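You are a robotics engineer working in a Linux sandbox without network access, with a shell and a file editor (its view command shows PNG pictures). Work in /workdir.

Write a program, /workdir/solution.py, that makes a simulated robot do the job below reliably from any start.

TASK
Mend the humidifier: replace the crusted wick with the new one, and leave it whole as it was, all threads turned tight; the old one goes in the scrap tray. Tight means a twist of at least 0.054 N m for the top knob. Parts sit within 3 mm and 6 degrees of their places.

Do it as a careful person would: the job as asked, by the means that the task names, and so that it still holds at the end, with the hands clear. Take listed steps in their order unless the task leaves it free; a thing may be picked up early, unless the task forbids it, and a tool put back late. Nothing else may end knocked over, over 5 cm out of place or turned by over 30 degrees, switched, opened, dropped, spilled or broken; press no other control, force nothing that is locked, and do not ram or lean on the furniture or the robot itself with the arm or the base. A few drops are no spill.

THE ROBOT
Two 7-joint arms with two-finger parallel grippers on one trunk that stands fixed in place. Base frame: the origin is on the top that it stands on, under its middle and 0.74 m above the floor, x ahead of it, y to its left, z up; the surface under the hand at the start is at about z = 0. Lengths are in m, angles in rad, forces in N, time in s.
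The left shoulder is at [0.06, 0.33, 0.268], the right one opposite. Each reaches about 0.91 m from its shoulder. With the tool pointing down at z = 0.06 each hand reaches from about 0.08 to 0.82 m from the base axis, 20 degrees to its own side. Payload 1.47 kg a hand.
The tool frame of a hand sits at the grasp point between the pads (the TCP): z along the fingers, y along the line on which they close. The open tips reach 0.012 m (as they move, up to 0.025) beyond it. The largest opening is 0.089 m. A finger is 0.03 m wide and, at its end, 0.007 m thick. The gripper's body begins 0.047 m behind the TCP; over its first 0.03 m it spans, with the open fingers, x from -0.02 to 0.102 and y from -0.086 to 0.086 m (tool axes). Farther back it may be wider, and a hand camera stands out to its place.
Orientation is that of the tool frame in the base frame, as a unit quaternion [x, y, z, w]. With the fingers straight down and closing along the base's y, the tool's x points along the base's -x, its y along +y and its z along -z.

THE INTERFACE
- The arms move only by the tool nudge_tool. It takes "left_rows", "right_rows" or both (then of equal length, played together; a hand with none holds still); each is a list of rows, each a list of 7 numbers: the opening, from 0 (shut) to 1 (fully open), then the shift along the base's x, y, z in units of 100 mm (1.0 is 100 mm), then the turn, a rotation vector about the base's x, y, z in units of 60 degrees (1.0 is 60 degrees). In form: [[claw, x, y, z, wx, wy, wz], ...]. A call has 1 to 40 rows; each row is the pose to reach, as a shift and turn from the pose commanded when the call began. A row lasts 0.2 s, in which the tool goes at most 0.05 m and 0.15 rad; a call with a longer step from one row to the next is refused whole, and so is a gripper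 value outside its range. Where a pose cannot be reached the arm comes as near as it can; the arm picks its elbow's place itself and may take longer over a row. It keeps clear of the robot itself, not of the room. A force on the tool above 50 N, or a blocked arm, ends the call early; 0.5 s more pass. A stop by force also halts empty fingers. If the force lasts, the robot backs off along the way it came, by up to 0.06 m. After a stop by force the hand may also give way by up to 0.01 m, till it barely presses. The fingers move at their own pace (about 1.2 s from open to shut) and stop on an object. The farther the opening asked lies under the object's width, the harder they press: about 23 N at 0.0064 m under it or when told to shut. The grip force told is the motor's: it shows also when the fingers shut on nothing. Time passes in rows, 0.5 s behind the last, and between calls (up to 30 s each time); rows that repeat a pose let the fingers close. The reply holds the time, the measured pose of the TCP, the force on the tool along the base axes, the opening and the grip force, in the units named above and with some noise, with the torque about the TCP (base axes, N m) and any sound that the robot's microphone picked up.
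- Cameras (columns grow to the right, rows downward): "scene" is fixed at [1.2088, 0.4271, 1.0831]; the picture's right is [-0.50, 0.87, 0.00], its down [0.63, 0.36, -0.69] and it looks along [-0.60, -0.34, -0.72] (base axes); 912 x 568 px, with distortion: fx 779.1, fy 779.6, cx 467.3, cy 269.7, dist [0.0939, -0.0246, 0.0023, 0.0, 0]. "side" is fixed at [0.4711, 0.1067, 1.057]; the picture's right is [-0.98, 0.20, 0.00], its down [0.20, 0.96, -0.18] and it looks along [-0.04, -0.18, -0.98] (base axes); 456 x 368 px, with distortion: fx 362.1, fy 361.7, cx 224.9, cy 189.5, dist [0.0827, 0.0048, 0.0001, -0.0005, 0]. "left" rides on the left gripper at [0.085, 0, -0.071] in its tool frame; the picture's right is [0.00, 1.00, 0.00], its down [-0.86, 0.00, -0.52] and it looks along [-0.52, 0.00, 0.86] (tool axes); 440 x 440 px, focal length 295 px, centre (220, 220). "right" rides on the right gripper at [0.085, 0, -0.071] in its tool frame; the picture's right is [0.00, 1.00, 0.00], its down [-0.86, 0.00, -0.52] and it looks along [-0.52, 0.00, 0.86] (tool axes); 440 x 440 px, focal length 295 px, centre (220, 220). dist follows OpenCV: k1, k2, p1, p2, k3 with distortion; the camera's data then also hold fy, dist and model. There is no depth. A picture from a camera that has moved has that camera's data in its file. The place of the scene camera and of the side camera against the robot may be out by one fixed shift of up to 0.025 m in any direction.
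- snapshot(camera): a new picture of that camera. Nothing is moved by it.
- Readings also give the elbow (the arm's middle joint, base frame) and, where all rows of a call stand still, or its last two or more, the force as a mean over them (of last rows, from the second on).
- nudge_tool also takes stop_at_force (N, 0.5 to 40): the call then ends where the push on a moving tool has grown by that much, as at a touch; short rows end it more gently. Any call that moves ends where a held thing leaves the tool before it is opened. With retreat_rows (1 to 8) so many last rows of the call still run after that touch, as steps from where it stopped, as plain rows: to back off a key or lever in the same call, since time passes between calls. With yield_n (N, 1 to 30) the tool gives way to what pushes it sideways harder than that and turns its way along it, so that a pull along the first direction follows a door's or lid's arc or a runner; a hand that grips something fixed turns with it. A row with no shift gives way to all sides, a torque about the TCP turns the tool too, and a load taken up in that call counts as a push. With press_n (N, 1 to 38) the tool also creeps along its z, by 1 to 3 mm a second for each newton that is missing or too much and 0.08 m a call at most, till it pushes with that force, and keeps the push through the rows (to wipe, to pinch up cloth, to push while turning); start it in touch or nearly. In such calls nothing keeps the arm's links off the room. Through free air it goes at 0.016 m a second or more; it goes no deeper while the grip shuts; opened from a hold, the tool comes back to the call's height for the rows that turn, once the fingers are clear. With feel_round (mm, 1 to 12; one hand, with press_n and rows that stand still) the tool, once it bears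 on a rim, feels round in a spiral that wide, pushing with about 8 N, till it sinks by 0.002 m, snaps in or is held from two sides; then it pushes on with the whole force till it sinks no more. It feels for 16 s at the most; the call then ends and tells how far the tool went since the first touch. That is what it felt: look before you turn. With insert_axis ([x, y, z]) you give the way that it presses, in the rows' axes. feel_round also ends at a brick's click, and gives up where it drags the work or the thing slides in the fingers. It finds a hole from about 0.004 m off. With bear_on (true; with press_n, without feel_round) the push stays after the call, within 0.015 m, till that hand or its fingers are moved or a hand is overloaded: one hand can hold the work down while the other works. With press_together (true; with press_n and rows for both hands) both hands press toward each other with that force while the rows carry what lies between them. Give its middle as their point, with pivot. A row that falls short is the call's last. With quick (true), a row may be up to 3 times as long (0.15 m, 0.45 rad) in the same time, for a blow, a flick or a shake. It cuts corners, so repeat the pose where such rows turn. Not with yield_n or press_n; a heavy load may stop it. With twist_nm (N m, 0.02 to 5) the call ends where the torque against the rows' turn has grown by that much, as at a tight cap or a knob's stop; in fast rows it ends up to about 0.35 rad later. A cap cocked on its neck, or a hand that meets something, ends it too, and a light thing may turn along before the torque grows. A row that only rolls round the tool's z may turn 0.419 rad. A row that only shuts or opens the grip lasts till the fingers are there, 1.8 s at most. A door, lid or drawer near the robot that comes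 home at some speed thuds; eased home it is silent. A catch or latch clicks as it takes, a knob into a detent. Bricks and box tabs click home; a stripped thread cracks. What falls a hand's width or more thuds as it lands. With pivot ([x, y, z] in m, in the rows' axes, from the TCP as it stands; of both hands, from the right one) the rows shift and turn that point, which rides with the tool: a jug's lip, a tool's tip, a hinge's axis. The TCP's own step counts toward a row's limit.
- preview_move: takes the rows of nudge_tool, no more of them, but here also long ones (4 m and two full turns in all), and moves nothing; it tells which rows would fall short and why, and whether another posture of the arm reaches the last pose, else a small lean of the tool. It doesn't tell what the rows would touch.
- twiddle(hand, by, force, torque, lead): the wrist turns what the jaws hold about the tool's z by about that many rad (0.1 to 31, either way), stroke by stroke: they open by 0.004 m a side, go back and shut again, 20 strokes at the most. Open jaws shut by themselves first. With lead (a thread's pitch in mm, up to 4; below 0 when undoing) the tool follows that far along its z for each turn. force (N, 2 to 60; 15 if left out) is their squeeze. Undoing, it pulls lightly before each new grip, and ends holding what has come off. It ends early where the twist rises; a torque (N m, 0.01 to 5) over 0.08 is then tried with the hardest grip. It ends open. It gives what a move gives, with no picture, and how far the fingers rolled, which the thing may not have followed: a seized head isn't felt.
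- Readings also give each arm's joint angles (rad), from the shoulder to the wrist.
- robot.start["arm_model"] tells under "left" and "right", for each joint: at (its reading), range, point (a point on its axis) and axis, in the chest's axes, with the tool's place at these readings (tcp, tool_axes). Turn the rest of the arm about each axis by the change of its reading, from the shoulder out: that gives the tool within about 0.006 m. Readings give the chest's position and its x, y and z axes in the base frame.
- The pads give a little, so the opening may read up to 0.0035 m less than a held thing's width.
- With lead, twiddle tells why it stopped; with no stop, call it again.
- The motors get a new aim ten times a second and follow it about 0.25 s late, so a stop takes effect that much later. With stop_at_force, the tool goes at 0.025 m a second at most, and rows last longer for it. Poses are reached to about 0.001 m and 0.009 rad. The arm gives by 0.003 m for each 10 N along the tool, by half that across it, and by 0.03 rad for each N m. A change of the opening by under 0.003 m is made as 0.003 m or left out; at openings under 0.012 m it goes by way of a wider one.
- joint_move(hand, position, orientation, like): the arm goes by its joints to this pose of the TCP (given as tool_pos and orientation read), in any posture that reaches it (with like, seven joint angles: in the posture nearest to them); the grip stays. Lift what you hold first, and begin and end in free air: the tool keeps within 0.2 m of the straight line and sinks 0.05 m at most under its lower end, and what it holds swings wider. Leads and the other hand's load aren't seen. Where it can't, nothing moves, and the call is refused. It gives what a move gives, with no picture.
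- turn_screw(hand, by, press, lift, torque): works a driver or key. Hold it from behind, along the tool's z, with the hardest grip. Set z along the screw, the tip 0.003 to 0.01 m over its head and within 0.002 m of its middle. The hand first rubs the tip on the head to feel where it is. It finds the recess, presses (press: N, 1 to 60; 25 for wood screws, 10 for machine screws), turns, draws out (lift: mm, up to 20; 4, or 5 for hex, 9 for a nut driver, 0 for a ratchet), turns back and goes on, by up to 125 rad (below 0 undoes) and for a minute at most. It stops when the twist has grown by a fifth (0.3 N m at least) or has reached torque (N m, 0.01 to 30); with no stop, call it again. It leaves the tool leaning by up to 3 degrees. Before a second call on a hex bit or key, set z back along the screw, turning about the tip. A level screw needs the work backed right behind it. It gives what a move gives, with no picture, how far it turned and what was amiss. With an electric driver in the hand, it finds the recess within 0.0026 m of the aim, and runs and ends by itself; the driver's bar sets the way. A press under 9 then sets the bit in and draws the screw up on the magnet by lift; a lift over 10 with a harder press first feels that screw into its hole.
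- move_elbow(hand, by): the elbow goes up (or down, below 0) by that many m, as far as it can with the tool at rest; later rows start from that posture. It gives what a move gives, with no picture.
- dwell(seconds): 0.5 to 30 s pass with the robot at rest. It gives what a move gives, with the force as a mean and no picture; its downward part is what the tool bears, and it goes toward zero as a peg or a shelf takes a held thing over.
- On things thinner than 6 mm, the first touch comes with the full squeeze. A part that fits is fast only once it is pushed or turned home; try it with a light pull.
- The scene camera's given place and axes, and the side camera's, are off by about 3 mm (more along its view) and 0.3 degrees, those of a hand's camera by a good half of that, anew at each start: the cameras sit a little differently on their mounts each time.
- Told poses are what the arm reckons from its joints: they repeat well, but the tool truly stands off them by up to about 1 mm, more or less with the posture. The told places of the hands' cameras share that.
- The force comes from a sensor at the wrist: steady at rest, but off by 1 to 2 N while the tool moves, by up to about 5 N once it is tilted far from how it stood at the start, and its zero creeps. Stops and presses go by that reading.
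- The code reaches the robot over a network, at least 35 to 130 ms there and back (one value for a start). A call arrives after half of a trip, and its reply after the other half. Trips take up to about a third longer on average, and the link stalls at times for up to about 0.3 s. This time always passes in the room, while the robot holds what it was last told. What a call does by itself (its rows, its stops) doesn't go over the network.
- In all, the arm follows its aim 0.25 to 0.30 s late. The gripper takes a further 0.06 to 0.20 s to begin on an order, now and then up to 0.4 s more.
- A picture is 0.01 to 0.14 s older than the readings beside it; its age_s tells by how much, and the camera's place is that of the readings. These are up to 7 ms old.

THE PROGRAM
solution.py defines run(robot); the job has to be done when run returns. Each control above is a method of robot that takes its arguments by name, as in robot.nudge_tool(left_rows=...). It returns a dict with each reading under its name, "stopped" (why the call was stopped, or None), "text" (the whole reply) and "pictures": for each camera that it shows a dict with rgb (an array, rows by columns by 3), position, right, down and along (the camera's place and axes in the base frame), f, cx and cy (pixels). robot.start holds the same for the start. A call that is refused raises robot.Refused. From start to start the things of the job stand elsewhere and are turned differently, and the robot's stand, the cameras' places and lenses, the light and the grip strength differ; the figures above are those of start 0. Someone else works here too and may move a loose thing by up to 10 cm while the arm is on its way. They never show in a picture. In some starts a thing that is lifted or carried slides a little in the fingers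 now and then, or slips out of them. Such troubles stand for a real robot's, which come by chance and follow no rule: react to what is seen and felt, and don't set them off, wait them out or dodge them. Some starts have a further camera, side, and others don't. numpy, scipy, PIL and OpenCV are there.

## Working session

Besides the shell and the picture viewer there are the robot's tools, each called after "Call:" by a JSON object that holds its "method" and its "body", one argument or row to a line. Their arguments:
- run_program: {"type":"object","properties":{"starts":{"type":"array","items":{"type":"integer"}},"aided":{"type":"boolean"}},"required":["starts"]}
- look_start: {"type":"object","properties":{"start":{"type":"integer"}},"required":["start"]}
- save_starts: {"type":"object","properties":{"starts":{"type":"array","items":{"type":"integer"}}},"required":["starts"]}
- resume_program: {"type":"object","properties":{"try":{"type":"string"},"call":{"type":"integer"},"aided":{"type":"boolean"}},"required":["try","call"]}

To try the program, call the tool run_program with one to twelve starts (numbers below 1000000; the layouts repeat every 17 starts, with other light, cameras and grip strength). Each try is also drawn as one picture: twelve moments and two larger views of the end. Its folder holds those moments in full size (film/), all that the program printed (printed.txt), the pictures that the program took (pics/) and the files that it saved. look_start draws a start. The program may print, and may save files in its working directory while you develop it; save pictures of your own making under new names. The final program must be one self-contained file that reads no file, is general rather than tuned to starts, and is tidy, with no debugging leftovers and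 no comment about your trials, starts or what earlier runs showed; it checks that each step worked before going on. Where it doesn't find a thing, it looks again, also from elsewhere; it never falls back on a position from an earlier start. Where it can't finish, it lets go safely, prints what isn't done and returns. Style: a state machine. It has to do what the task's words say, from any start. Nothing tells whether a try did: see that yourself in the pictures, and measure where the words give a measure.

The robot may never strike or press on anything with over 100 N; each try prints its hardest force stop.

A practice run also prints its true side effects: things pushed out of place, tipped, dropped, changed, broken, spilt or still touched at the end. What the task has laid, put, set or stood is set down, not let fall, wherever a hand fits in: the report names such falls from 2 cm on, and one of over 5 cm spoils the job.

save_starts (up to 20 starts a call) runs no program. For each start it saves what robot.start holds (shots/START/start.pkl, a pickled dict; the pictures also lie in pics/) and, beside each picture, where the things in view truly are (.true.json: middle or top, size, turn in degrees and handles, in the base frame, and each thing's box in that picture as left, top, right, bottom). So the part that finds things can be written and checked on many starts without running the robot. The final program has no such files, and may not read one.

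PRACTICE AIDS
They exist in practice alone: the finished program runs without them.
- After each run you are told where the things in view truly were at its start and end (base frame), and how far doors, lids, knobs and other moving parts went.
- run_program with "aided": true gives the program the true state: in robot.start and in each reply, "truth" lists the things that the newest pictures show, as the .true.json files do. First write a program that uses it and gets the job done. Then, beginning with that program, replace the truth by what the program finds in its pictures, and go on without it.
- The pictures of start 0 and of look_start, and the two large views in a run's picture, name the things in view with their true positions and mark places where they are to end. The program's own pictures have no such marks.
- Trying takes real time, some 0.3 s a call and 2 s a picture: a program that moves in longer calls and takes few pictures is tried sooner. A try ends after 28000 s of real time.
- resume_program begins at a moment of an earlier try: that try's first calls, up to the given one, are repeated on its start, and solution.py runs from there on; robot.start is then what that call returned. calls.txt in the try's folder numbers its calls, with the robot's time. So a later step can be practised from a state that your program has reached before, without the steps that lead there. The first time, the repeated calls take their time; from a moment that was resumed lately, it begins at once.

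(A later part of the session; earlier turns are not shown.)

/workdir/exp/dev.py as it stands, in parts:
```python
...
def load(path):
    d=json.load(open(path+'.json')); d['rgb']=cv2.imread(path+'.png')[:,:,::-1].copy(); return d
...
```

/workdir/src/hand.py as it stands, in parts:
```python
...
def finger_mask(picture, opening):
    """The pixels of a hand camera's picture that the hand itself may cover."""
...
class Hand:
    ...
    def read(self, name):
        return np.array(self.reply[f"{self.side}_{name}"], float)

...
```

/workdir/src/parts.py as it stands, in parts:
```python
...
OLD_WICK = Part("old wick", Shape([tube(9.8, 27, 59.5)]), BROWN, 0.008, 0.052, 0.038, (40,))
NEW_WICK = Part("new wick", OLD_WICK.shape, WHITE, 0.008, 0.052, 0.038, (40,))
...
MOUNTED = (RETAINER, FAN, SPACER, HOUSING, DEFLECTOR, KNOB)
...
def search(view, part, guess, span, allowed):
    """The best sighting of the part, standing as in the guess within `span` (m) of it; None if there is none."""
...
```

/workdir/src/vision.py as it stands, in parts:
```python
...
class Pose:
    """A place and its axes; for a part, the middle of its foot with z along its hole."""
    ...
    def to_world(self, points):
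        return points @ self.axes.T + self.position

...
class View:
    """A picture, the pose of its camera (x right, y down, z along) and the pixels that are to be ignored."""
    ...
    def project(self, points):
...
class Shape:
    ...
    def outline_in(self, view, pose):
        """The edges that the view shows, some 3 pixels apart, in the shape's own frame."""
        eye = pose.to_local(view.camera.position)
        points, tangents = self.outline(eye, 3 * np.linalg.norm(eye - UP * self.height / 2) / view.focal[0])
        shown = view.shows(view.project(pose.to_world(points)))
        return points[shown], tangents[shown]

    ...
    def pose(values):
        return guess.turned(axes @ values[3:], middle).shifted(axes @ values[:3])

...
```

```bash
cd /workdir && cat > exp/probes.py <<'EOF'
import sys, glob, re
for pat in sys.argv[1:]:
    for d in sorted(glob.glob(f'/workdir/runs/{pat}')):
        import os
        f = d + '/log.txt' if os.path.exists(d + '/log.txt') else d + '/printed.txt'
        out, cur = [], None
        for l in open(f):
            if l.startswith('== '):
                cur = None
                if l.startswith('== mount') or l.startswith('== start_knob'):
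                    cur = [re.search(r'held=(.*) stack', l).group(1), 0, 0]; out.append(cur)
            elif cur and 'stop_' in l:
                if '[enter_rod' in l and re.search(r' n[5-9] ', l) and not (cur[0] == 'housing' and ' n7 ' not in l) or '[start_knob' in l: cur[1] += 1
                if 'slide_home' in l: cur[2] += 1
        print(d.split('/')[-1], ' '.join('%s:%d/%d' % (n[:3], a, b) for n, a, b in out if a or b))
EOF
python3 exp/probes.py '013*' '012*'; grep -n "enter_rod" runs/013_start10/printed.txt | sed -e 's/   */ /g' -e 's/STOP:.*\[/STOP [/' | cut -c1-170
```

```text
013_start1 new:1/2 ret:1/1 fan:2/1 spa:1/1 hou:2/1 def:1/1 kno:1/0
013_start10 new:1/2 ret:1/6 fan:2/1 spa:1/2 hou:4/2 def:1/2 kno:1/0
013_start11 new:1/2 ret:1/1 fan:2/1 spa:1/2 hou:2/1 def:1/1 kno:1/0
013_start12 new:1/1 ret:1/1 fan:1/1 spa:1/2 hou:2/1 def:1/1 kno:1/0
013_start13 new:1/2 ret:1/1 fan:1/1 spa:1/1 hou:2/1 def:1/1 kno:1/0
013_start14 new:1/4 ret:1/3 fan:1/2 spa:1/1 hou:2/1 def:2/1 kno:1/0
013_start3 new:1/2 ret:1/1 fan:1/1 spa:1/1 hou:2/1 def:1/1 kno:1/0
013_start4 new:1/1 ret:1/1 fan:1/1 spa:1/1 hou:4/1 def:1/1 kno:1/0
013_start5 new:1/2 ret:1/1 fan:2/3 spa:1/1 hou:2/1 def:1/1 kno:1/0
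013_start6 new:1/1 ret:1/2 fan:1/2 spa:1/1 hou:2/1 def:1/2 kno:1/0
013_start7 new:1/2 ret:1/2 fan:1/1 spa:1/1 hou:2/1 def:1/1 kno:1/0
013_start8 new:1/1 ret:1/5 fan:1/1 spa:1/1 hou:2/1 def:1/1 kno:1/0
012_start0 new:1/1 ret:1/1 fan:1/1 spa:1/1 hou:2/1 def:1/1 kno:1/0
012_start2 new:1/1 ret:1/1 fan:5/1 spa:1/1 hou:2/1 def:1/6 kno:1/0
012_start5 
012_start9 new:1/1 ret:1/1 fan:1/1 spa:1/1 hou:2/1 def:1/1 kno:1/0
239: 174 t259.0 r n2 p[359. 9.1 246.6] miss[ 0.4 -0.4 -0.3] az3 sw46 ti40 F[ 0.6 -0.5 0.2] Tz0.00 o52.4 [settle<enter_rod]
240: 175 t259.8 r n1 p[357.8 9.5 246.4] miss[-0.5 -0.4 -0.5] az3 sw46 ti40 F[ 0.7 -0.4 0.2] Tz0.00 o52.4 [settle<enter_rod]
241: 176 t261.8 r n7 p[357.9 9.5 233.6] miss[-0.4 -0.4 -0.3] az3 sw46 ti40 F[ 0.7 -0.6 0.3] Tz0.02 o52.4 stop_ [enter_rod<mount]
270: 198 t292.2 r n2 p[358.1 8.6 214.9] miss[-0. -0.9 0.3] az3 sw46 ti39 F[ 0.8 -0.6 -0.1] Tz0.02 o22.0 [settle<enter_rod]
271: 199 t293.0 r n1 p[358.3 9.4 214.9] miss[ 0.1 -1. 0.3] az3 sw46 ti39 F[ 0.7 -0.5 0. ] Tz0.02 o22.0 [settle<enter_rod]
272: 200 t295.1 r n7 p[358.5 9.6 201.4] miss[ 0.3 -0.8 -0.2] az3 sw46 ti39 F[ 0.9 -0.5 0. ] Tz0.00 o22.0 stop_ [enter_rod<mount]
309: 230 t331.0 r n1 p[358.4 9.9 221.6] miss[ 0.1 -0. 0.1] az3 sw46 ti40 F[ 0.6 -0.6 -0.3] Tz0.01 o31.9 [settle<enter_rod]
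310: 231 t332.5 r n7 p[358.6 10.5 216.5] miss[0.3 0.6 8. ] az3 sw46 ti40 F[ 0.6 -1.1 0. ] Tz0.01 o31.9 stop_ STOP [enter_rod<mount]
311: 232 t333.3 r n1 p[358.8 10.3 221.8] miss[0.5 0.4 0.3] az3 sw46 ti40 F[ 0.6 -0.5 -0.3] Tz0.00 o31.9 [enter_rod<mount]
312: 233 t334.3 r n2 p[358.8 10.4 237.2] miss[0.5 0.5 0.7] az3 sw46 ti40 F[ 0.7 -0.5 -0.3] Tz0.00 o31.9 [enter_rod<mount]
313: 234 t335.3 r n2 p[298.4 6.7 236.9] miss[ 0. -0.2 0.4] az3 sw52 ti40 F[ 0.7 -0.4 -0.5] Tz-0.01 o31.9 [aim_at_rod<enter_rod]
317: 236 t337.3 r n2 p[357.9 10.7 236.5] miss[-0.1 0.7 -0. ] az3 sw46 ti40 F[ 0.6 -0.6 -0.3] Tz0.01 o31.9 [aim_at_rod<enter_rod]
321: 238 t338.3 r n1 p[357.9 10.4 221.7] miss[-0.1 0.6 0.2] az3 sw46 ti40 F[ 0.7 -0.7 -0.4] Tz0.03 o31.9 [settle<enter_rod]
322: 239 t339.1 r n1 p[357.9 10.5 221.9] miss[-0.3 1.2 0.4] az3 sw46 ti40 F[ 0.8 -0.6 -0.3] Tz0.02 o31.9 [settle<enter_rod]
323: 240 t341.1 r n7 p[357.9 10.4 208.9] miss[-0.3 1.1 0.4] az3 sw46 ti40 F[ 0.5 -0.6 0. ] Tz0.01 o31.9 stop_ [enter_rod<mount]
346: 258 t366.6 r n2 p[367.3 11.1 210.8] miss[-0.2 0.5 0.3] az3 sw45 ti1 F[0. 0. 0.1] Tz-0.01 o20.1 [settle<enter_rod]
347: 259 t367.4 r n1 p[367.9 10.9 210.7] miss[0.2 0.9 0.2] az3 sw45 ti1 F[ 0.1 0. -0.2] Tz-0.01 o20.1 [settle<enter_rod]
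348: 260 t369.4 r n7 p[367.9 10.7 197.6] miss[0.2 0.7 0.1] az3 sw45 ti1 F[0. 0.2 0. ] Tz-0.01 o20.1 stop_ [enter_rod<mount]
373: 280 t397.0 r n7 p[365.4 10.3 219.7] miss[-0.6 -0.6 -0.2] az3 sw45 ti0 F[ 0. 0.1 -0.9] Tz-0.01 o27.9 stop_ [enter_rod<mount]
374: 281 t397.8 r n1 p[365.7 10.4 211.5] miss[-0.3 -0.5 -0.4] az3 sw45 ti0 F[ 0. 0. -0.8] Tz-0.01 o27.9 [settle<enter_rod]
375: 282 t398.6 r n1 p[365.8 10.4 211.8] miss[-0.6 -1. -0.1] az3 sw45 ti0 F[-0.1 0. -0.8] Tz-0.01 o27.9 [settle<enter_rod]
376: 283 t400.4 r n7 p[366. 11. 205.4] miss[-0.4 -0.4 6.5] az3 sw45 ti0 F[ 0. -0.1 -0.8] Tz-0.01 o27.9 stop_ STOP [enter_rod<mount]
377: 284 t401.2 r n1 p[366.1 11.2 210.7] miss[-0.3 -0.2 0.3] az3 sw45 ti0 F[ 0. 0.1 -1.1] Tz-0.02 o27.9 [enter_rod<mount]
378: 285 t402.8 r n5 p[365.4 10.9 321.2] miss[-1. -0.5 0.3] az3 sw45 ti0 F[-0.1 0.2 -0.9] Tz-0.02 o27.9 [enter_rod<mount]
379: 286 t403.6 r n1 p[365.4 10.9 320.8] miss[-0.6 0. -0.1] az3 sw45 ti0 F[-0.1 0.1 -1.1] Tz-0.01 o27.9 [aim_at_rod<enter_rod]
383: 288 t408.5 r n7 p[365.3 10.8 219.8] miss[-0.7 0.1 -0.1] az3 sw45 ti0 F[-0.2 -0.2 -1.1] Tz-0.01 o27.9 stop_ [enter_rod<mount]
384: 289 t409.3 r n1 p[364.9 10.3 211.9] miss[-1.1 -0.4 -0. ] az3 sw45 ti0 F[-0.2 0.1 -1.2] Tz-0.02 o27.9 [settle<enter_rod]
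385: 290 t410.1 r n1 p[366.1 10.9 211.7] miss[-1. -0.2 -0.2] az3 sw45 ti0 F[-0.1 0. -1.1] Tz-0.01 o27.9 [settle<enter_rod]
386: 291 t412.1 r n7 p[366.3 10.6 199.1] miss[-0.8 -0.5 0.2] az3 sw45 ti0 F[-0.1 0. -1. ] Tz-0.01 o27.9 stop_ [enter_rod<mount]
411: 311 t435.1 r n1 p[368. 11.2 212.5] miss[-0.6 0.4 0.3] az3 sw45 ti0 F[-0.1 0. -0.3] Tz-0.02 o23.9 [settle<enter_rod]
412: 312 t436.0 r n1 p[369.2 10.6 212.6] miss[0. 0.1 0.4] az3 sw45 ti0 F[-0.1 0. -0.4] Tz-0.02 o23.9 [settle<enter_rod]
413: 313 t438.0 r n7 p[368.8 10. 199.7] miss[-0.4 -0.5 0.5] az3 sw45 ti0 F[-0.2 0.1 -0.1] Tz-0.01 o23.9 stop_ [enter_rod<mount]
```

```bash
cd /workdir && for r in 013_start10 013_start8 013_start14 012_start2; do echo == $r; grep  "slide_home" runs/$r/printed.txt | sed -e 's/   */ /g' -e 's/STOP:stopped in row \([0-9]*\).*asked\(.\{0,30\}\).*\[/STOP\1 \2 [/' -e 's/az.*ti/ti/' | cut -c1-150 | grep stop_; done; grep -n "stop_at_force" runs/013_start10/calls.txt | sed -n 30,33p | cut -c1-600
```

```text
== 013_start10
 177 t267.4 r n21 p[358.1 9.5 119.3] miss[ 0.5 -0.1 49.4] ti40 F[ 0.9 -0.5 0. ] Tz0.01 o52.4 stop_ STOP9 ; the commanded pose now l  [lower_onto<slide
 179 t271.4 r n14 p[359.1 10.1 81.8] miss[ 0.4 -0.6 11.9] ti40 F[ 0.5 -0.9 0.7] Tz-0.01 o52.4 stop_ STOP10 ; the commanded pose now  [lower_onto<slide
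 201 t296.2 r n17 p[358.4 9.5 198. ] miss[ -0.2 -0. 100.4] ti39 F[ 1.9 -1.4 0.3] Tz0.01 o22.0 stop_ STOP1 ; the commanded pose now l  [lower_onto<slid
 203 t300.0 r n17 p[358.9 9.8 151.1] miss[-0.8 -0.9 53.5] ti39 F[ 0.8 -2.2 -0.1] Tz0.00 o22.0 stop_ STOP5 ; the commanded pose now l  [lower_onto<slid
 205 t302.5 r n14 p[358.8 10.1 135.5] miss[ 0.7 -1. 37.9] ti39 F[ 0.7 -2.8 -0.1] Tz-0.02 o22.0 stop_ STOP3 ; the commanded pose now l  [lower_onto<sli
 207 t304.8 r n13 p[358.4 10.1 127.9] miss[ 1.4 0.2 30.3] ti40 F[ 2.7 -1.8 0.1] Tz-0.01 o22.0 stop_ STOP2 ; the commanded pose now l  [lower_onto<slid
 209 t306.8 r n12 p[358.5 9.5 126.2] miss[ 1. 1.1 28.6] ti39 F[ 1.3 -0.5 -0.1] Tz0.01 o22.0 stop_ STOP2 ; the commanded pose now l  [lower_onto<slide_
 211 t310.0 r n12 p[359.1 8.8 109.3] miss[ 0.1 0.8 11.7] ti39 F[0.3 0. 0.5] Tz0.01 o22.0 stop_ STOP8 ; the commanded pose now l  [lower_onto<slide_hom
 241 t345.7 r n16 p[357.6 10.3 131.4] miss[-0.2 -0. 11.9] ti40 F[ 0.2 -3.2 0.5] Tz-0.01 o31.9 stop_ STOP12 ; the commanded pose now  [lower_onto<slide
 261 t372.7 r n14 p[367.8 10.8 147.9] miss[-0. 0.2 15.4] ti1 F[-0.2 -1.3 -0.5] Tz-0.02 o20.1 stop_ STOP8 ; the commanded pose now l  [lower_onto<slide
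 263 t375.2 r n10 p[367.8 11. 144.6] miss[-1.1 -0.7 12.1] ti1 F[-1.3 -2.3 0.5] Tz-0.01 o20.1 stop_ STOP6 ; the commanded pose now l  [lower_onto<slide
 292 t413.3 r n13 p[366.6 10.8 194.5] miss[ 0.3 -0.1 43.6] ti0 F[-0.2 -0.2 -1. ] Tz-0.02 o27.9 stop_ STOP1 ; the commanded pose now l  [lower_onto<sli
 294 t416.9 r n13 p[366.5 10.9 162.7] miss[-0.9 -1.2 11.8] ti0 F[-1.8 -1.4 -0.3] Tz-0.01 o27.9 stop_ STOP8 ; the commanded pose now l  [lower_onto<sli
 314 t439.1 r n12 p[368.7 10.5 195.3] miss[-0.2 0.5 28.1] ti0 F[-0.5 0.3 -0.1] Tz-0.02 o23.9 stop_ STOP1 ; the commanded pose now l  [lower_onto<slide
 316 t442.3 r n12 p[369. 10.8 179.2] miss[-1. -0.4 12. ] ti0 F[-2.3 -0.8 0.1] Tz-0.02 o23.9 stop_ STOP8 ; the commanded pose now l  [lower_onto<slide_
== 013_start8
 179 t294.7 l n21 p[ 540.9 -102.2 82.5] miss[ 1. -0. 12.7] ti40 F[ 0.8 -0.2 0.5] Tz0.05 o52.4 stop_ STOP17 ; the commanded pose now l  [lower_onto<sli
 200 t322.3 l n17 p[ 540.8 -101.4 140.7] miss[ 0.6 -0.1 43.7] ti39 F[ 0.4 -1.3 -1.1] Tz0.04 o21.7 stop_ STOP5 ; the commanded pose now li  [lower_onto
 202 t324.6 l n13 p[ 541.1 -101.2 135.2] miss[-0.2 -1.1 38.2] ti39 F[-0.2 -1.3 -0.9] Tz0.03 o21.7 stop_ STOP2 ; the commanded pose now li  [lower_onto
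 204 t326.9 l n13 p[ 540.6 -101.2 129.5] miss[ 0.9 -1.5 32.5] ti39 F[ 0.7 -1.7 -1.4] Tz0.03 o21.7 stop_ STOP2 ; the commanded pose now li  [lower_onto
 206 t329.1 l n12 p[ 540.6 -101.3 127.5] miss[ 2. -0.4 30.5] ti39 F[ 0.6 -1.4 -0.9] Tz0.03 o21.7 stop_ STOP1 ; the commanded pose now li  [lower_onto<
 208 t332.5 l n12 p[ 540.6 -102. 109.2] miss[ 1.5 0.4 12.2] ti39 F[0. 0.6 0. ] Tz0.05 o21.7 stop_ STOP8 ; the commanded pose now li  [lower_onto<slide
 230 t362.2 l n16 p[ 542.1 -101.7 132.4] miss[-0.3 0. 12.7] ti40 F[-2.9 0.2 -1. ] Tz0.04 o31.6 stop_ STOP11 ; the commanded pose now l  [lower_onto<sl
 250 t388.9 l n14 p[ 549.7 -100.9 144.6] miss[ 1. -0.4 12. ] ti1 F[-0.3 0.1 1.2] Tz-0.01 o19.5 stop_ STOP11 ; the commanded pose now l  [lower_onto<sl
 271 t420.6 l n13 p[ 547.4 -101.7 165.1] miss[ 1.1 -0.2 11.8] ti11 F[-0.2 0.3 0.3] Tz0.02 o27.6 stop_ STOP10 ; the commanded pose now l  [lower_onto<s
 291 t447.6 l n12 p[ 550.8 -100.7 178.5] miss[ 0.9 0.2 11.5] ti1 F[-0.3 0.2 0.7] Tz0.00 o23.6 stop_ STOP9 ; the commanded pose now li  [lower_onto<sli
== 013_start14
 179 t269.6 l n21 p[531.3 22.7 85.9] miss[ 1. -0. 15.8] ti41 F[ 0.1 -0.2 0.6] Tz0.04 o51.2 stop_ STOP15 ; the commanded pose now l  [lower_onto<slide_
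 181 t271.9 l n10 p[531.3 22.6 85.7] miss[-0.1 -1.3 15.6] ti41 F[-0.1 0.2 0.8] Tz0.00 o51.2 stop_ STOP5 ; the commanded pose now li  [lower_onto<slide
 183 t273.9 l n10 p[531.2 22.9 85.5] miss[ 1.3 -1.4 15.4] ti41 F[0.9 0. 1.4] Tz0.01 o51.2 stop_ STOP4 ; the commanded pose now li  [lower_onto<slide_h
 185 t276.2 l n10 p[530.9 22.6 84.8] miss[ 2.1 -0.5 14.7] ti41 F[0.3 0. 0.6] Tz0.01 o51.2 stop_ STOP4 ; the commanded pose now li  [lower_onto<slide_h
 207 t305.5 l n17 p[528.8 22.1 118.2] miss[ 0.9 -0. 20.8] ti40 F[-0.8 -0.1 0.4] Tz0.02 o22.1 stop_ STOP8 ; the commanded pose now li  [lower_onto<slid
 209 t307.6 l n12 p[530. 22.2 117.4] miss[ 1. -1.1 20. ] ti40 F[-2.9 -1. 0.5] Tz0.04 o22.1 stop_ STOP4 ; the commanded pose now li  [lower_onto<slide_
 211 t310.3 l n12 p[529.2 22.7 111.8] miss[ 1.7 -1. 14.4] ti40 F[-0.5 -1.9 0. ] Tz0.03 o22.1 stop_ STOP6 ; the commanded pose now li  [lower_onto<slid
 233 t336.7 l n16 p[530. 21.6 153.5] miss[ 0.6 -0.1 33. ] ti40 F[-2.4 0.5 0.3] Tz0.03 o31.9 stop_ STOP5 ; the commanded pose now li  [lower_onto<slide
 235 t340.0 l n13 p[530.4 21.1 133.1] miss[-0.1 -1.7 12.6] ti40 F[-3.8 0.2 1.5] Tz0.03 o31.9 stop_ STOP9 ; the commanded pose now li  [lower_onto<slid
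 255 t365.8 l n14 p[538. 23.4 144.4] miss[ 0.9 -0.3 11.9] ti0 F[-0.6 -0.4 1.3] Tz0.01 o19.9 stop_ STOP10 ; the commanded pose now l  [lower_onto<slide
 289 t407.2 l n13 p[537.7 23. 162.5] miss[ 0.1 -0. 11.6] ti0 F[-2.5 0.1 0.6] Tz0.00 o27.9 stop_ STOP8 ; the commanded pose now li  [lower_onto<slide_h
 316 t437.4 l n12 p[537.9 22.7 179.3] miss[ 0.4 -0.3 11.9] ti0 F[-0.7 0.2 1.1] Tz0.00 o23.9 stop_ STOP8 ; the commanded pose now li  [lower_onto<slide
== 012_start2
 172 t270.4 r n21 p[350.6 6.6 81.4] miss[ 0.7 0.1 12. ] ti41 F[-1.1 -1.7 1.6] Tz0.14 o51.1 stop_ STOP17 ; the commanded pose now  [lower_onto<slide_ho
 193 t299.0 r n17 p[349.4 5.7 109.4] miss[ 0.8 -0.3 12.1] ti39 F[-0.6 -1.6 2.6] Tz0.13 o21.3 stop_ STOP13 ; the commanded pose now  [lower_onto<slide_
 234 t347.2 r n16 p[349. 6.8 132.9] miss[ 0.4 0. 12.3] ti40 F[-0.8 -1.8 1.6] Tz0.13 o31.2 stop_ STOP12 ; the commanded pose now  [lower_onto<slide_hom
 254 t373.4 r n14 p[356.9 6.7 144.7] miss[ 0. 0.5 12.2] ti0 F[0. 0.3 0.7] Tz-0.02 o19.6 stop_ STOP10 ; the commanded pose now  [lower_onto<slide_home]
 274 t402.8 r n13 p[356. 6.6 162.7] miss[ 0.4 0.4 11.7] ti0 F[0. 0.4 0.1] Tz-0.03 o27.6 stop_ STOP10 ; the commanded pose now  [lower_onto<slide_home]
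 294 t427.0 r n12 p[357. 6.5 195.1] miss[-0.6 -0.1 28.6] ti0 F[ 0. 0.4 -0.2] Tz-0.02 o23.6 stop_ STOP1 ; the commanded pose now l  [lower_onto<slide_h
 296 t429.0 r n12 p[357.7 6.6 195.4] miss[-1. -1.1 28.9] ti0 F[-1.9 -0.6 0.1] Tz-0.03 o23.6 stop_ STOP2 ; the commanded pose now l  [lower_onto<slide_
 298 t431.0 r n12 p[357.6 7.3 194.9] miss[ 0.5 -0.8 28.4] ti0 F[-1.3 -1. 0.4] Tz-0.01 o23.6 stop_ STOP2 ; the commanded pose now l  [lower_onto<slide_
 300 t433.0 r n12 p[356.8 7.2 195.1] miss[ 0.8 0.2 28.6] ti0 F[ 0.2 -0.1 0.2] Tz-0.03 o23.6 stop_ STOP2 ; the commanded pose now l  [lower_onto<slide_
 302 t435.0 r n12 p[356.3 6.7 195.1] miss[-0.1 1.3 28.6] ti0 F[0.7 0.4 0.3] Tz-0.02 o23.6 stop_ STOP2 ; the commanded pose now l  [lower_onto<slide_ho
 304 t438.3 r n12 p[357.6 6.1 178.4] miss[-0.4 1.1 11.9] ti0 F[-2. 1.3 0.1] Tz-0.02 o23.6 stop_ STOP8 ; the commanded pose now l  [lower_onto<slide_ho
```

```bash
cd /workdir && cat > exp/slides.py <<'EOF'
import sys, glob, pickle, numpy as np
for pat in sys.argv[1:]:
    for f in sorted(glob.glob(f'/workdir/runs/{pat}/sights.pkl')):
        last = None
        for s in pickle.load(open(f, 'rb')):
            if not s['why'].startswith('measure_hold') or s['pic'] == last: continue
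            last = s['pic']
            (p, ax), (g, gax), tool = s['pose'], s['guess'], s['tool']
            d = (p - g) @ tool[1] * 1000; ang = np.degrees(np.arccos(np.clip(ax[:, 2] @ gax[:, 2], -1, 1)))
            sure = s['edges'] > .8 or (s['edges'] > .5 and s['tint'] > .15)
            if np.linalg.norm(d) > 3 or ang > 3 or not sure:
                print(f.split('/')[-2], 'p%d' % s['pic'], s['part'], 'd', d.round(1), 'ang %.1f e%.2f c%.2f' % (ang, s['edges'], s['tint']), 'truetilt', s['true'] and s['true']['tilt'], 'est %.0f' % np.degrees(np.arccos(ax[2, 2])), s['why'][18:])
EOF
python3 exp/slides.py '013*' '012*'
```

```text
013_start1 p276 spacer d [-0.4 -0.1  0.5] ang 1.3 e0.73 c0.14 truetilt 0 est 1 find_base
013_start1 p278 spacer d [-0.1 -0.1  0.3] ang 1.7 e0.70 c0.13 truetilt 0 est 2 find_base
013_start11 p76 knob d [-0.7  0.  -2.9] ang 1.3 e0.92 c0.60 truetilt 0 est 1 set_down
013_start11 p262 fan d [ 2.  -0.2 -2.4] ang 1.4 e0.68 c0.53 truetilt 26 est 26 find_base
013_start12 p145 retainer d [3.2 0.3 1.5] ang 2.1 e0.55 c0.38 truetilt 5 est 2 set_down
013_start13 p122 fan d [ 0.1 -0.   0.1] ang 0.7 e0.75 c0.12 truetilt 1 est 1 set_down
013_start14 p168 new wick d [ 0.3 -0.4 -0. ] ang 1.4 e0.50 c0.23 truetilt 5 est 1 lift
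013_start6 p212 fan d [ 1.9  0.4 -2.6] ang 0.3 e0.68 c0.76 truetilt 1 est 0 find_base
012_start0 p122 fan d [-0.1  0.5 -0.8] ang 1.7 e0.65 c0.14 truetilt 1 est 1 set_down
012_start2 p114 fan d [ 1.7  0.5 -2.5] ang 0.6 e0.65 c0.57 truetilt 0 est 1 lift
```

```bash
cd /workdir && cat exp/dev.py exp/mont.py; ls runs/013_start14/pics | sed -n 1,6p; ls runs/013_start14/pics | grep -E "^16[0-9]|^17[0-9]"; sed -n '/== fetch call 15/,/== fetch call 18/p' runs/013_start14/printed.txt | sed -e 's/   */ /g' -e 's/STOP:.*\[/STOP [/' | cut -c1-190 | head -50
```

```text
import sys, json, glob, pickle
sys.path[:0]=['/workdir/src','/workdir/exp']
import cv2, numpy as np
np.set_printoptions(precision=3,suppress=True,linewidth=170)
def load(path):
    d=json.load(open(path+'.json')); d['rgb']=cv2.imread(path+'.png')[:,:,::-1].copy(); return d
def overlay(view,items,box=None,sc=3,flip=False):
    from vision import visible_outline
    allp=[]
    for shape,pose in items:
        p,t=visible_outline(shape,pose,view,gap=4); allp.append(view.project(pose.to_world(p)))
    allp=np.vstack(allp)
    if box is None:
        lo=np.maximum(allp.min(0)-12,0).astype(int); hi=(allp.max(0)+12).astype(int); box=(lo[0],lo[1],hi[0],hi[1])
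    im=view.rgb[box[1]:box[3],box[0]:box[2],::-1]
    if sc>20: sc=sc/max(im.shape[:2])
    im=cv2.resize((255*(im/255.)**0.75).astype(np.uint8),None,fx=sc,fy=sc,interpolation=cv2.INTER_CUBIC)
    for q in allp:
        x,y=(q-box[:2]+0.5)*sc-0.5
        cv2.circle(im,(int(round(x*4)),int(round(y*4))),4,(0,0,255),-1,shift=2)
    return im[::-1,::-1].copy() if flip else im
def grid(ims,cols,out):
    H=max(i.shape[0] for i in ims); W=max(i.shape[1] for i in ims)
    ims=[cv2.copyMakeBorder(i,0,H-i.shape[0],0,W-i.shape[1],0) for i in ims]
    while len(ims)%cols: ims.append(np.zeros_like(ims[0]))
    cv2.imwrite(out,np.vstack([np.hstack(ims[i:i+cols]) for i in range(0,len(ims),cols)]))
import sys,cv2,numpy as np
# usage: mont.py out cols scale files...
out,cols,sc=sys.argv[1],int(sys.argv[2]),float(sys.argv[3]); fs=sys.argv[4:]
ims=[]
for f in fs:
    im=cv2.imread(f); im=cv2.resize(im,None,fx=sc*440/im.shape[0],fy=sc*440/im.shape[0],interpolation=cv2.INTER_CUBIC if sc>=1 else cv2.INTER_AREA)
    cv2.putText(im,f.split('/')[-1][:-4],(3,14),0,0.5,(0,255,255),1); ims.append(im)
H=max(i.shape[0] for i in ims); W=max(i.shape[1] for i in ims)
ims=[cv2.copyMakeBorder(i,0,H-i.shape[0],0,W-i.shape[1],0) for i in ims]
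while len(ims)%cols: ims.append(np.zeros_like(ims[0]))
cv2.imwrite(out,np.vstack([np.hstack(ims[i:i+cols]) for i in range(0,len(ims),cols)]))
000_left.json
000_left.png
000_right.json
000_right.png
000_scene.json
000_scene.png
164_left.json
164_left.png
167_left.json
167_left.png
171_left.json
171_left.png
174_left.json
174_left.png
176_left.json
176_left.png
== fetch call 159 t241 cpu6 held=None stack=0
 161 t243.8 l n9 p[420.8 44.5 217.1] miss[ 0.4 -0. -0.5] az7 sw46 ti14 F[-0.3 -0.4 0.3] Tz0.01 o68.0 [travel<take]
 see p162 new wick [428.4 47.8 8.7] d[ 1.2 2.4 -0.3] lean 0.0 e0.80 c0.50 ERR [0.4 0.8] z -0.3 ttilt 0 [find<find_lying<take]
 163 t246.0 l n8 p[421.7 45.8 124.2] miss[ 0.1 -1.1 0.5] az7 sw45 ti40 F[-0.3 -0.2 0.6] Tz0.03 o68.0 [take<fetch]
 see p164 new wick [429.6 46.9 8.8] d[ 1.2 -0.9 -0.2] lean 0.0 e0.74 c0.38 ERR [ 1.6 -0.1] z -0.2 ttilt 0 [find<find_lying<take]
 165 t248.7 l n5 p[423.6 46. 73.9] miss[ 0.8 -0. 0.2] az7 sw45 ti40 F[-0.3 0.1 0.7] Tz-0.02 o68.0 stop_ [take<fetch]
 166 t250.9 l n1 p[423.6 45.9 74. ] miss[ 0.8 -0.1 0.3] az7 sw45 ti40 F[-0.5 0.1 0.9] Tz-0.02 o51.2 [grip<grip]
 167 t254.1 l n13 p[423.1 46.1 262.7] miss[0.3 0.1 0.6] az7 sw45 ti40 F[-0.2 0.1 0.7] Tz-0.02 o51.2 [lift<fetch]
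 see p168 new wick [429. 46.1 197.5] d[-0.2 -0.4 -0.2] lean 1.4 e0.50 c0.23 ERR [ 2.2 -0.2] z 5.5 ttilt 5 [measure_hold<look<lift]
== mount call 168 t254 cpu6 held=new wick stack=0
 170 t255.8 l n4 p[531.4 22.9 270.2] miss[1.2 0. 0.4] az12 sw46 ti15 F[-0.4 -0.4 0.2] Tz0.01 o51.2 [travel<mount]
 see p171 new wick [510.1 17.9 208.2] d[ 0.6 0.1 -0.7] lean 26.2 e0.52 c0.77 ERR [3.9 1. ] z 13.2 ttilt 21 [measure_hold<look<find_base]
 see p171 new wick [509.9 18. 208.4] d[ 0.4 0.2 -0.5] lean 26.0 e0.51 c0.76 ERR [3.7 0.7] z 13.4 ttilt 21 [measure_hold<look<find_base]
 see p171 humidifier [537. 24. 9.8] d[0.7 0.1 0.8] lean 0.1 e0.90 c0.54 ERR [0.8 0.1] z 0.8 ttilt 0 [find<find_base<mount]
 172 t257.3 l n4 p[471.2 10.7 261.9] miss[ 0.2 0.5 -0.3] az12 sw50 ti41 F[-0.4 -0.3 0.5] Tz0.02 o51.2 [aim_at_rod<mount]
 see p173 new wick [478.6 11.6 196.8] d[0.1 0.1 0.1] lean 0.6 e0.52 c0.24 ERR [3.6 0.9] z 4.8 ttilt 5 [measure_hold<look<find_base]
 see p173 new wick [478.4 11.6 196.8] d[ 0.5 0.3 -0.1] lean 0.5 e0.51 c0.24 ERR [3.3 0.8] z 4.8 ttilt 5 [measure_hold<look<find_base]
 see p173 humidifier [536.2 23.6 9.2] d[-0.6 -0.5 0.2] lean 0.0 e0.94 c0.50 ERR [ 0.3 -0.5] z 0.2 ttilt 0 [find<find_base<aim_at_rod]
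 174 t258.4 l n2 p[529.9 22.2 261.9] miss[ 0.7 0.2 -0.2] az12 sw46 ti41 F[-0.8 0. 0.3] Tz-0.02 o51.2 [aim_at_rod<mount]
 see p175 new wick [538. 23.6 196.8] d[ 0.5 -0. -0.1] lean 1.0 e0.53 c0.30 ERR [2.8 1.1] z 5.8 ttilt 6 [measure_hold<look<find_base]
 see p175 new wick [537.6 23.6 196.9] d[ 0.7 0.2 -0.2] lean 0.6 e0.49 c0.32 ERR [2.4 0.8] z 5.9 ttilt 6 [measure_hold<look<find_base]
 see p175 humidifier [537.3 24.3 9.2] d[1. 0.8 0.2] lean 0.1 e0.98 c0.24 ERR [1.2 0. ] z 0.2 ttilt 0 [find<find_base<aim_at_rod]
 176 t259.5 l n1 p[530.5 22. 247. ] miss[ 0.5 -0.2 -0.1] az12 sw46 ti41 F[0.1 0.1 0.6] Tz-0.01 o51.2 [settle<enter_rod]
 177 t260.3 l n1 p[529.9 22. 246.8] miss[ 0.4 -0.5 -0.3] az12 sw46 ti41 F[-0.3 -0.4 0.4] Tz0.03 o51.2 [settle<enter_rod]
 178 t262.3 l n7 p[530. 22.7 233.9] miss[ 0.5 0.2 -0.2] az12 sw46 ti41 F[-0.4 -0.3 0.4] Tz0.01 o51.2 stop_ [enter_rod<mount]
 179 t269.6 l n21 p[531.3 22.7 85.9] miss[ 1. -0. 15.8] az12 sw46 ti41 F[ 0.1 -0.2 0.6] Tz0.04 o51.2 stop_ STOP [lower_onto<slide_home]
 180 t270.4 l n1 p[531.1 22.4 89.4] miss[ 0.8 -0.3 0.5] az12 sw46 ti41 F[ 0.6 -0.1 0.7] Tz0.02 o51.2 [slide_home<mount]
 181 t271.9 l n10 p[531.3 22.6 85.7] miss[-0.1 -1.3 15.6] az12 sw46 ti41 F[-0.1 0.2 0.8] Tz0.00 o51.2 stop_ STOP [lower_onto<slide_home]
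 182 t272.6 l n1 p[531.4 23.5 89. ] miss[-0. -0.4 0.3] az12 sw45 ti41 F[ 1.6 -0.4 -0.3] Tz0.01 o51.2 [slide_home<mount]
 183 t273.9 l n10 p[531.2 22.9 85.5] miss[ 1.3 -1.4 15.4] az12 sw45 ti41 F[0.9 0. 1.4] Tz0.01 o51.2 stop_ STOP [lower_onto<slide_home]
 184 t274.7 l n1 p[530.5 22.7 88.1] miss[ 0.6 -1.6 -0.4] az12 sw46 ti41 F[ 1.4 -0.1 0.1] Tz0.04 o51.2 [slide_home<mount]
 185 t276.2 l n10 p[530.9 22.6 84.8] miss[ 2.1 -0.5 14.7] az12 sw46 ti41 F[0.3 0. 0.6] Tz0.01 o51.2 stop_ STOP [lower_onto<slide_home]
 186 t278.4 l n5 p[530.3 22.9 135.7] miss[ 1.5 -0.2 0.9] az12 sw46 ti41 F[-0.5 -0.5 0.7] Tz0.04 o67.6 [let_go<mount]
 see p187 humidifier [535. 23.7 9.3] d[-2.2 -0.3 0.3] lean 0.1 e0.93 c0.11 ERR [ 0.2 -0.6] z 0.3 ttilt 0 [find<find_base<mount]
== fetch call 187 t278 cpu6 held=None stack=1
```

```bash
cd /workdir && cat > exp/h.py <<'EOF'
"""offline harness: loads the current source and rebuilds views from runs"""
import sys, json, glob, pickle, os
import cv2, numpy as np
np.set_printoptions(precision=1, suppress=True, linewidth=170)
exec(''.join(open(f'/workdir/src/{n}.py').read() for n in open('/workdir/src/order').read().split()))
PARTS = {p.name: p for p in (OLD_WICK, NEW_WICK, *MOUNTED)}
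def load(path):
    d = json.load(open(path + '.json')); d['rgb'] = cv2.imread(path + '.png')[:, :, ::-1].copy(); return d
def sights(run): return pickle.load(open(f'/workdir/runs/{run}/sights.pkl', 'rb'))
def view_of(run, s):
    pos, axes, opening, side = s['tool']
    pic = load(f'/workdir/runs/{run}/pics/%03d_{side}' % (s['pic'] - 1))
    v = View(pic, Pose(*s['cam']), finger_mask(pic, opening), s['mat']); v.rgb = pic['rgb']
    return v, Pose(pos, axes)
def overlay(view, items, size=440, box=None):
    pts = [view.project(pose.to_world(shape.outline_in(view, pose)[0])) for shape, pose in items]
    allp = np.vstack(pts)
    if box is None:
        lo = np.maximum(allp.min(0) - 25, 0).astype(int); hi = (allp.max(0) + 25).astype(int); box = (lo[0], lo[1], hi[0], hi[1])
    im = view.rgb[box[1]:box[3], box[0]:box[2], ::-1]; sc = size / max(im.shape[:2])
    im = cv2.resize((255 * (im / 255.) ** 0.75).astype(np.uint8), None, fx=sc, fy=sc, interpolation=cv2.INTER_CUBIC)
    for p, c in zip(pts, [(0, 0, 255), (0, 255, 0), (255, 0, 0), (0, 255, 255)] * 3):
        for q in p:
            x, y = (q - box[:2] + 0.5) * sc - 0.5
            cv2.circle(im, (int(round(x * 4)), int(round(y * 4))), 4, c, -1, shift=2)
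    return im
def grid(ims, cols, out):
    H = max(i.shape[0] for i in ims); W = max(i.shape[1] for i in ims)
    ims = [cv2.copyMakeBorder(i, 0, H - i.shape[0], 0, W - i.shape[1], 0) for i in ims]
    while len(ims) % cols: ims.append(np.zeros_like(ims[0]))
    cv2.imwrite(out, np.vstack([np.hstack(ims[i:i + cols]) for i in range(0, len(ims), cols)]))
EOF
echo "vision parts hand plan worker job" > src/order
cat > tmp/t1.py <<'EOF'
exec(open('/workdir/exp/h.py').read())
ims=[]
for run,pic in (('013_start14',168),('013_start14',175),('013_start12',145),('013_start13',167),('013_start6',212),('013_start11',76)):
    c=[s for s in sights(run) if s['pic']>=pic and s['why'].startswith('measure_hold')][0]
    v,tool=view_of(run,c); ims.append(overlay(v,[(PARTS[c['part']].shape,Pose(*c['pose']))],420))
grid(ims,3,'/workdir/tmp/a.png')
EOF
python3 tmp/t1.py
```

```text
Traceback (most recent call last):
  File "/workdir/tmp/t1.py", line 5, in <module>
    v,tool=view_of(run,c); ims.append(overlay(v,[(PARTS[c['part']].shape,Pose(*c['pose']))],420))
           ~~~~~~~^^^^^^^
  File "<string>", line 12, in view_of
  File "<string>", line 8, in load
FileNotFoundError: [Errno 2] No such file or directory: '/workdir/runs/013_start13/pics/168_left.json'
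```

View /workdir/tmp/a.png

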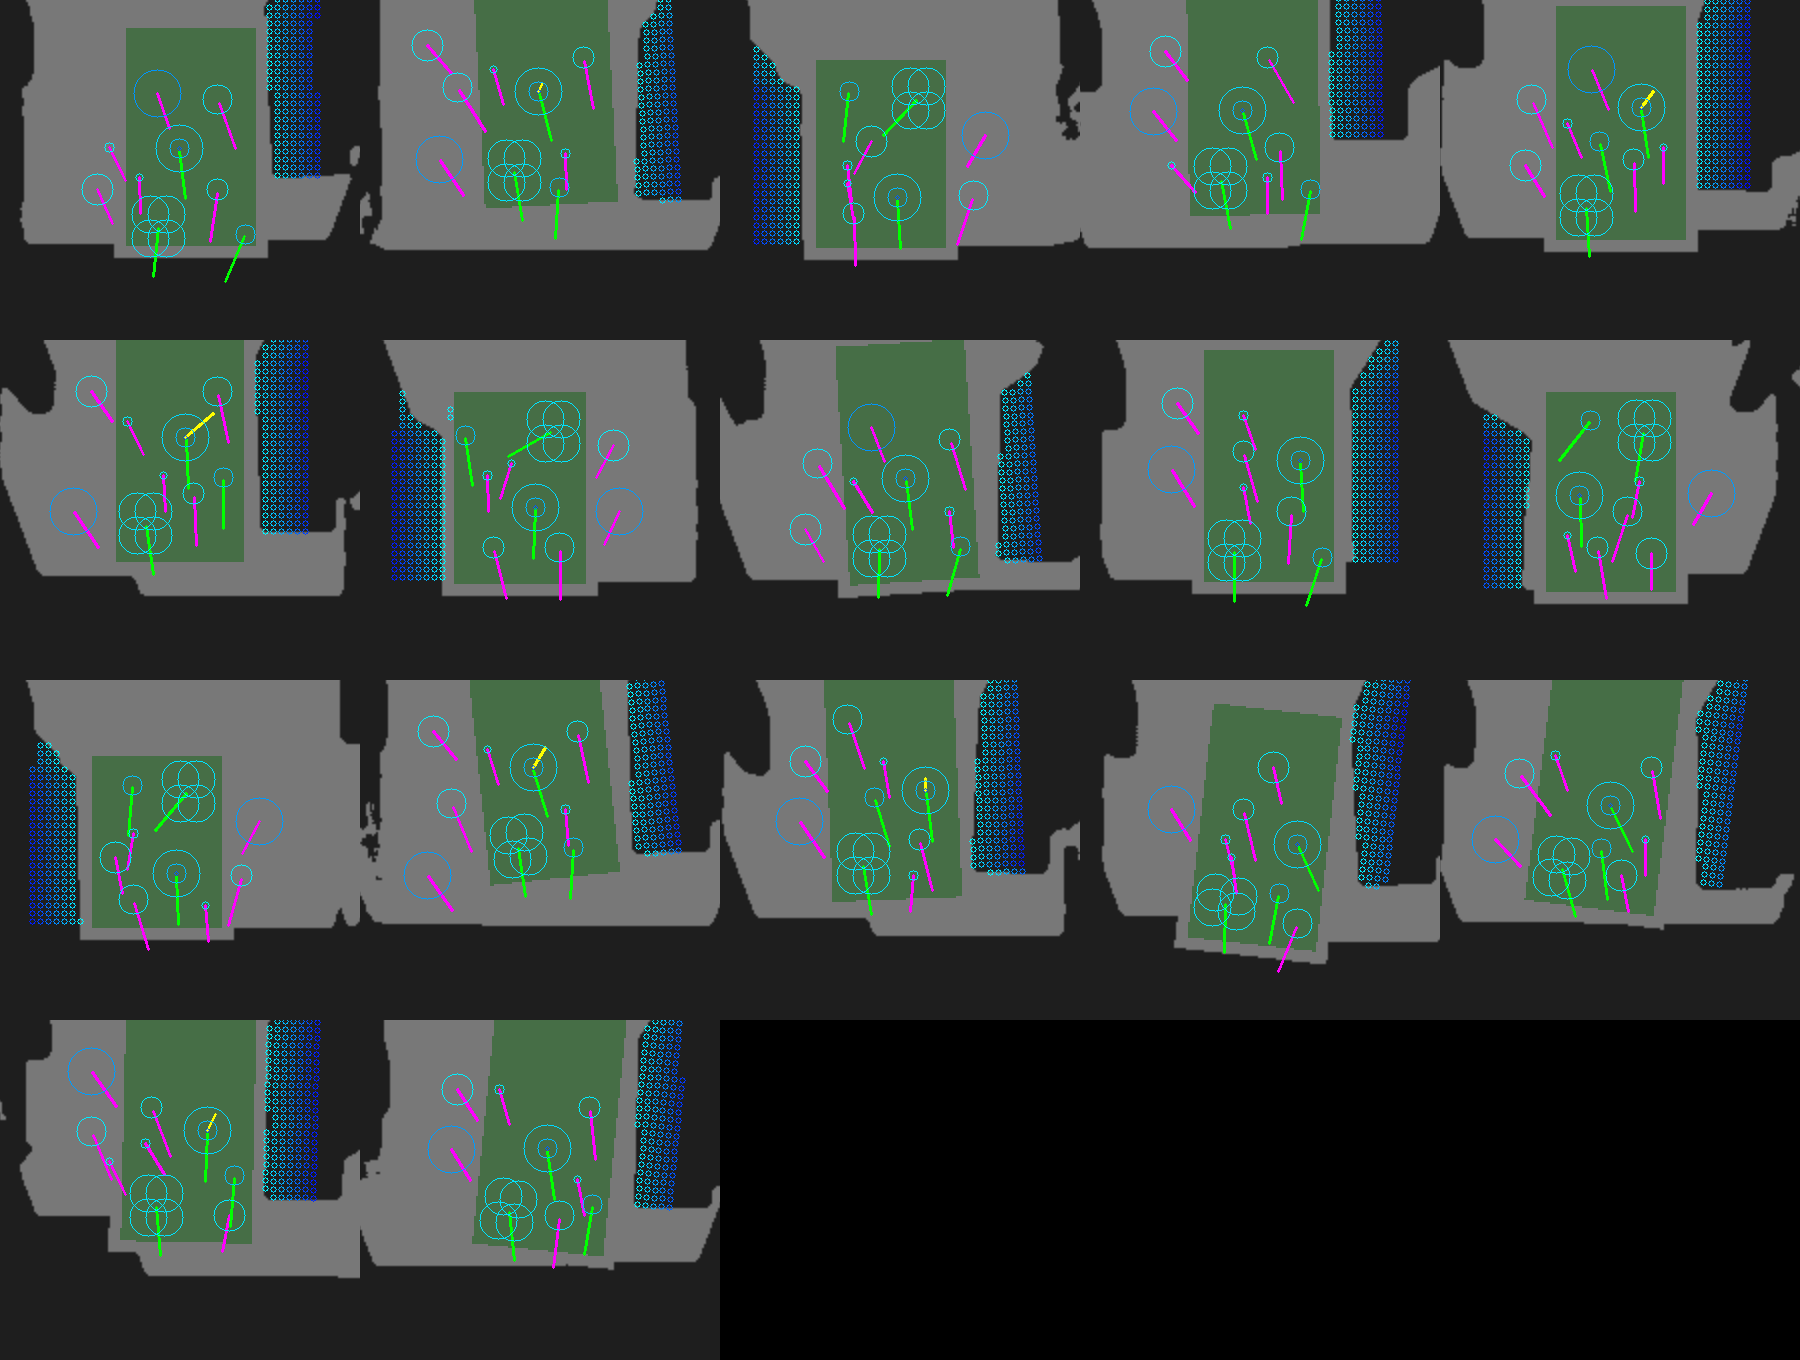

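```bash
cd /workdir && ls runs/013_start13/pics | grep png | tr '\n' ' ' | cut -c1-1500; echo; python3 - <<'EOF'
import pickle
s=pickle.load(open('/workdir/runs/013_start13/sights.pkl','rb'))
print(sorted({x['pic'] for x in s}))
EOF
sed -n 1,12p runs/013_start13/calls.txt | cut -c1-150
```

```text
000_left.png 000_right.png 000_scene.png 000_side.png 002_left.png 004_right.png 008_left.png 011_left.png 013_left.png 015_left.png 019_left.png 025_left.png 032_left.png 039_left.png 046_left.png 052_left.png 059_left.png 065_left.png 072_left.png 080_left.png 085_left.png 088_left.png 092_left.png 096_left.png 100_left.png 103_left.png 107_left.png 112_left.png 115_left.png 119_left.png 122_left.png 124_left.png 129_left.png 132_left.png 136_left.png 139_left.png 141_left.png 146_left.png 149_left.png 153_left.png 156_left.png 158_left.png 163_left.png 166_left.png 170_left.png 173_left.png 175_left.png 180_left.png 183_left.png 185_left.png 188_left.png 192_left.png 195_left.png 197_left.png 201_left.png 204_left.png 207_left.png 209_left.png 218_left.png 221_left.png 223_left.png 228_left.png 231_left.png 233_left.png 235_left.png 242_left.png 245_left.png 247_left.png 251_left.png 254_left.png 257_left.png 259_left.png 264_left.png 267_left.png 269_left.png 274_left.png 277_left.png 279_left.png 285_left.png 289_left.png 291_left.png 296_scene.png 299_left.png 302_left.png 304_left.png 308_left.png 311_left.png 313_left.png 320_left.png 323_left.png 325_left.png 329_left.png 333_left.png 335_left.png 341_left.png 344_left.png 346_left.png 350_left.png 356_left.png 361_left.png 363_left.png 369_left.png 374_left.png 379_left.png 385_left.png 390_left.png 396_left.png 401_left.png 409_left.png 410_left.png 

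[0, 2, 4, 7, 9, 11, 13, 16, 21, 26, 31, 36, 41, 46, 51, 56, 62, 66, 69, 72, 76, 79, 82, 85, 89, 92, 95, 98, 100, 104, 107, 110, 113, 115, 119, 122, 125, 128, 130, 134, 137, 140, 143, 145, 149, 152, 154, 157, 160, 163, 165, 169, 172, 174, 176, 184, 187, 189, 193, 196, 198, 200, 206, 209, 211, 215, 218, 220, 222, 227, 230, 232, 236, 239, 241, 247, 250, 252, 260, 263, 265, 269, 272, 274, 280, 283, 285, 289, 292, 294, 300, 303, 305, 309, 314, 319, 321, 326, 331, 336, 341, 346, 351, 356, 363, 364]
1 2.6 s nudge_tool
2 2.7 s snapshot
3 3.8 s nudge_tool
4 3.9 s snapshot
5 6.2 s nudge_tool
6 10.0 s nudge_tool
7 10.1 s snapshot
8 12.4 s nudge_tool
9 12.5 s snapshot
10 14.0 s nudge_tool
11 14.1 s snapshot
12 15.6 s nudge_tool
```

```bash
cd /workdir && python3 - <<'EOF'
import re
s=open('exp/h.py').read()
s=s.replace('''    pic = load(f'/workdir/runs/{run}/pics/%03d_{side}' % (s['pic'] - 1))
''','''    pic = load(pic_file(run, s))
''').replace('''def view_of(''','''@lru_cache(None)
def pic_table(run):
    files = sorted(f[:-5] for f in glob.glob(f'/workdir/runs/{run}/pics/*.json') if re.search(r'\\d_(left|right).json', f) and '/000_' not in f)
    files.sort(key=lambda f: int(f.split('/')[-1].split('_')[0]))
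    pos = [np.array(json.load(open(f + '.json'))['position']) for f in files]
    table, k = {}, 0
    for no, cam in sorted({s['pic']: tuple(s['cam'][0]) for s in sights(run) if s['pic'] > 0}.items()):
        for j in range(k, min(k + 4, len(files))):
            if np.linalg.norm(pos[j] - cam) < 0.006: table[no], k = files[j], j + 1; break
    return table
def pic_file(run, s): return pic_table(run)[s['pic']]
def view_of(''').replace('import sys, json','import re, sys, json')
open('exp/h.py','w').write(s)
EOF
python3 tmp/t1.py
```

```text
(no output)
```

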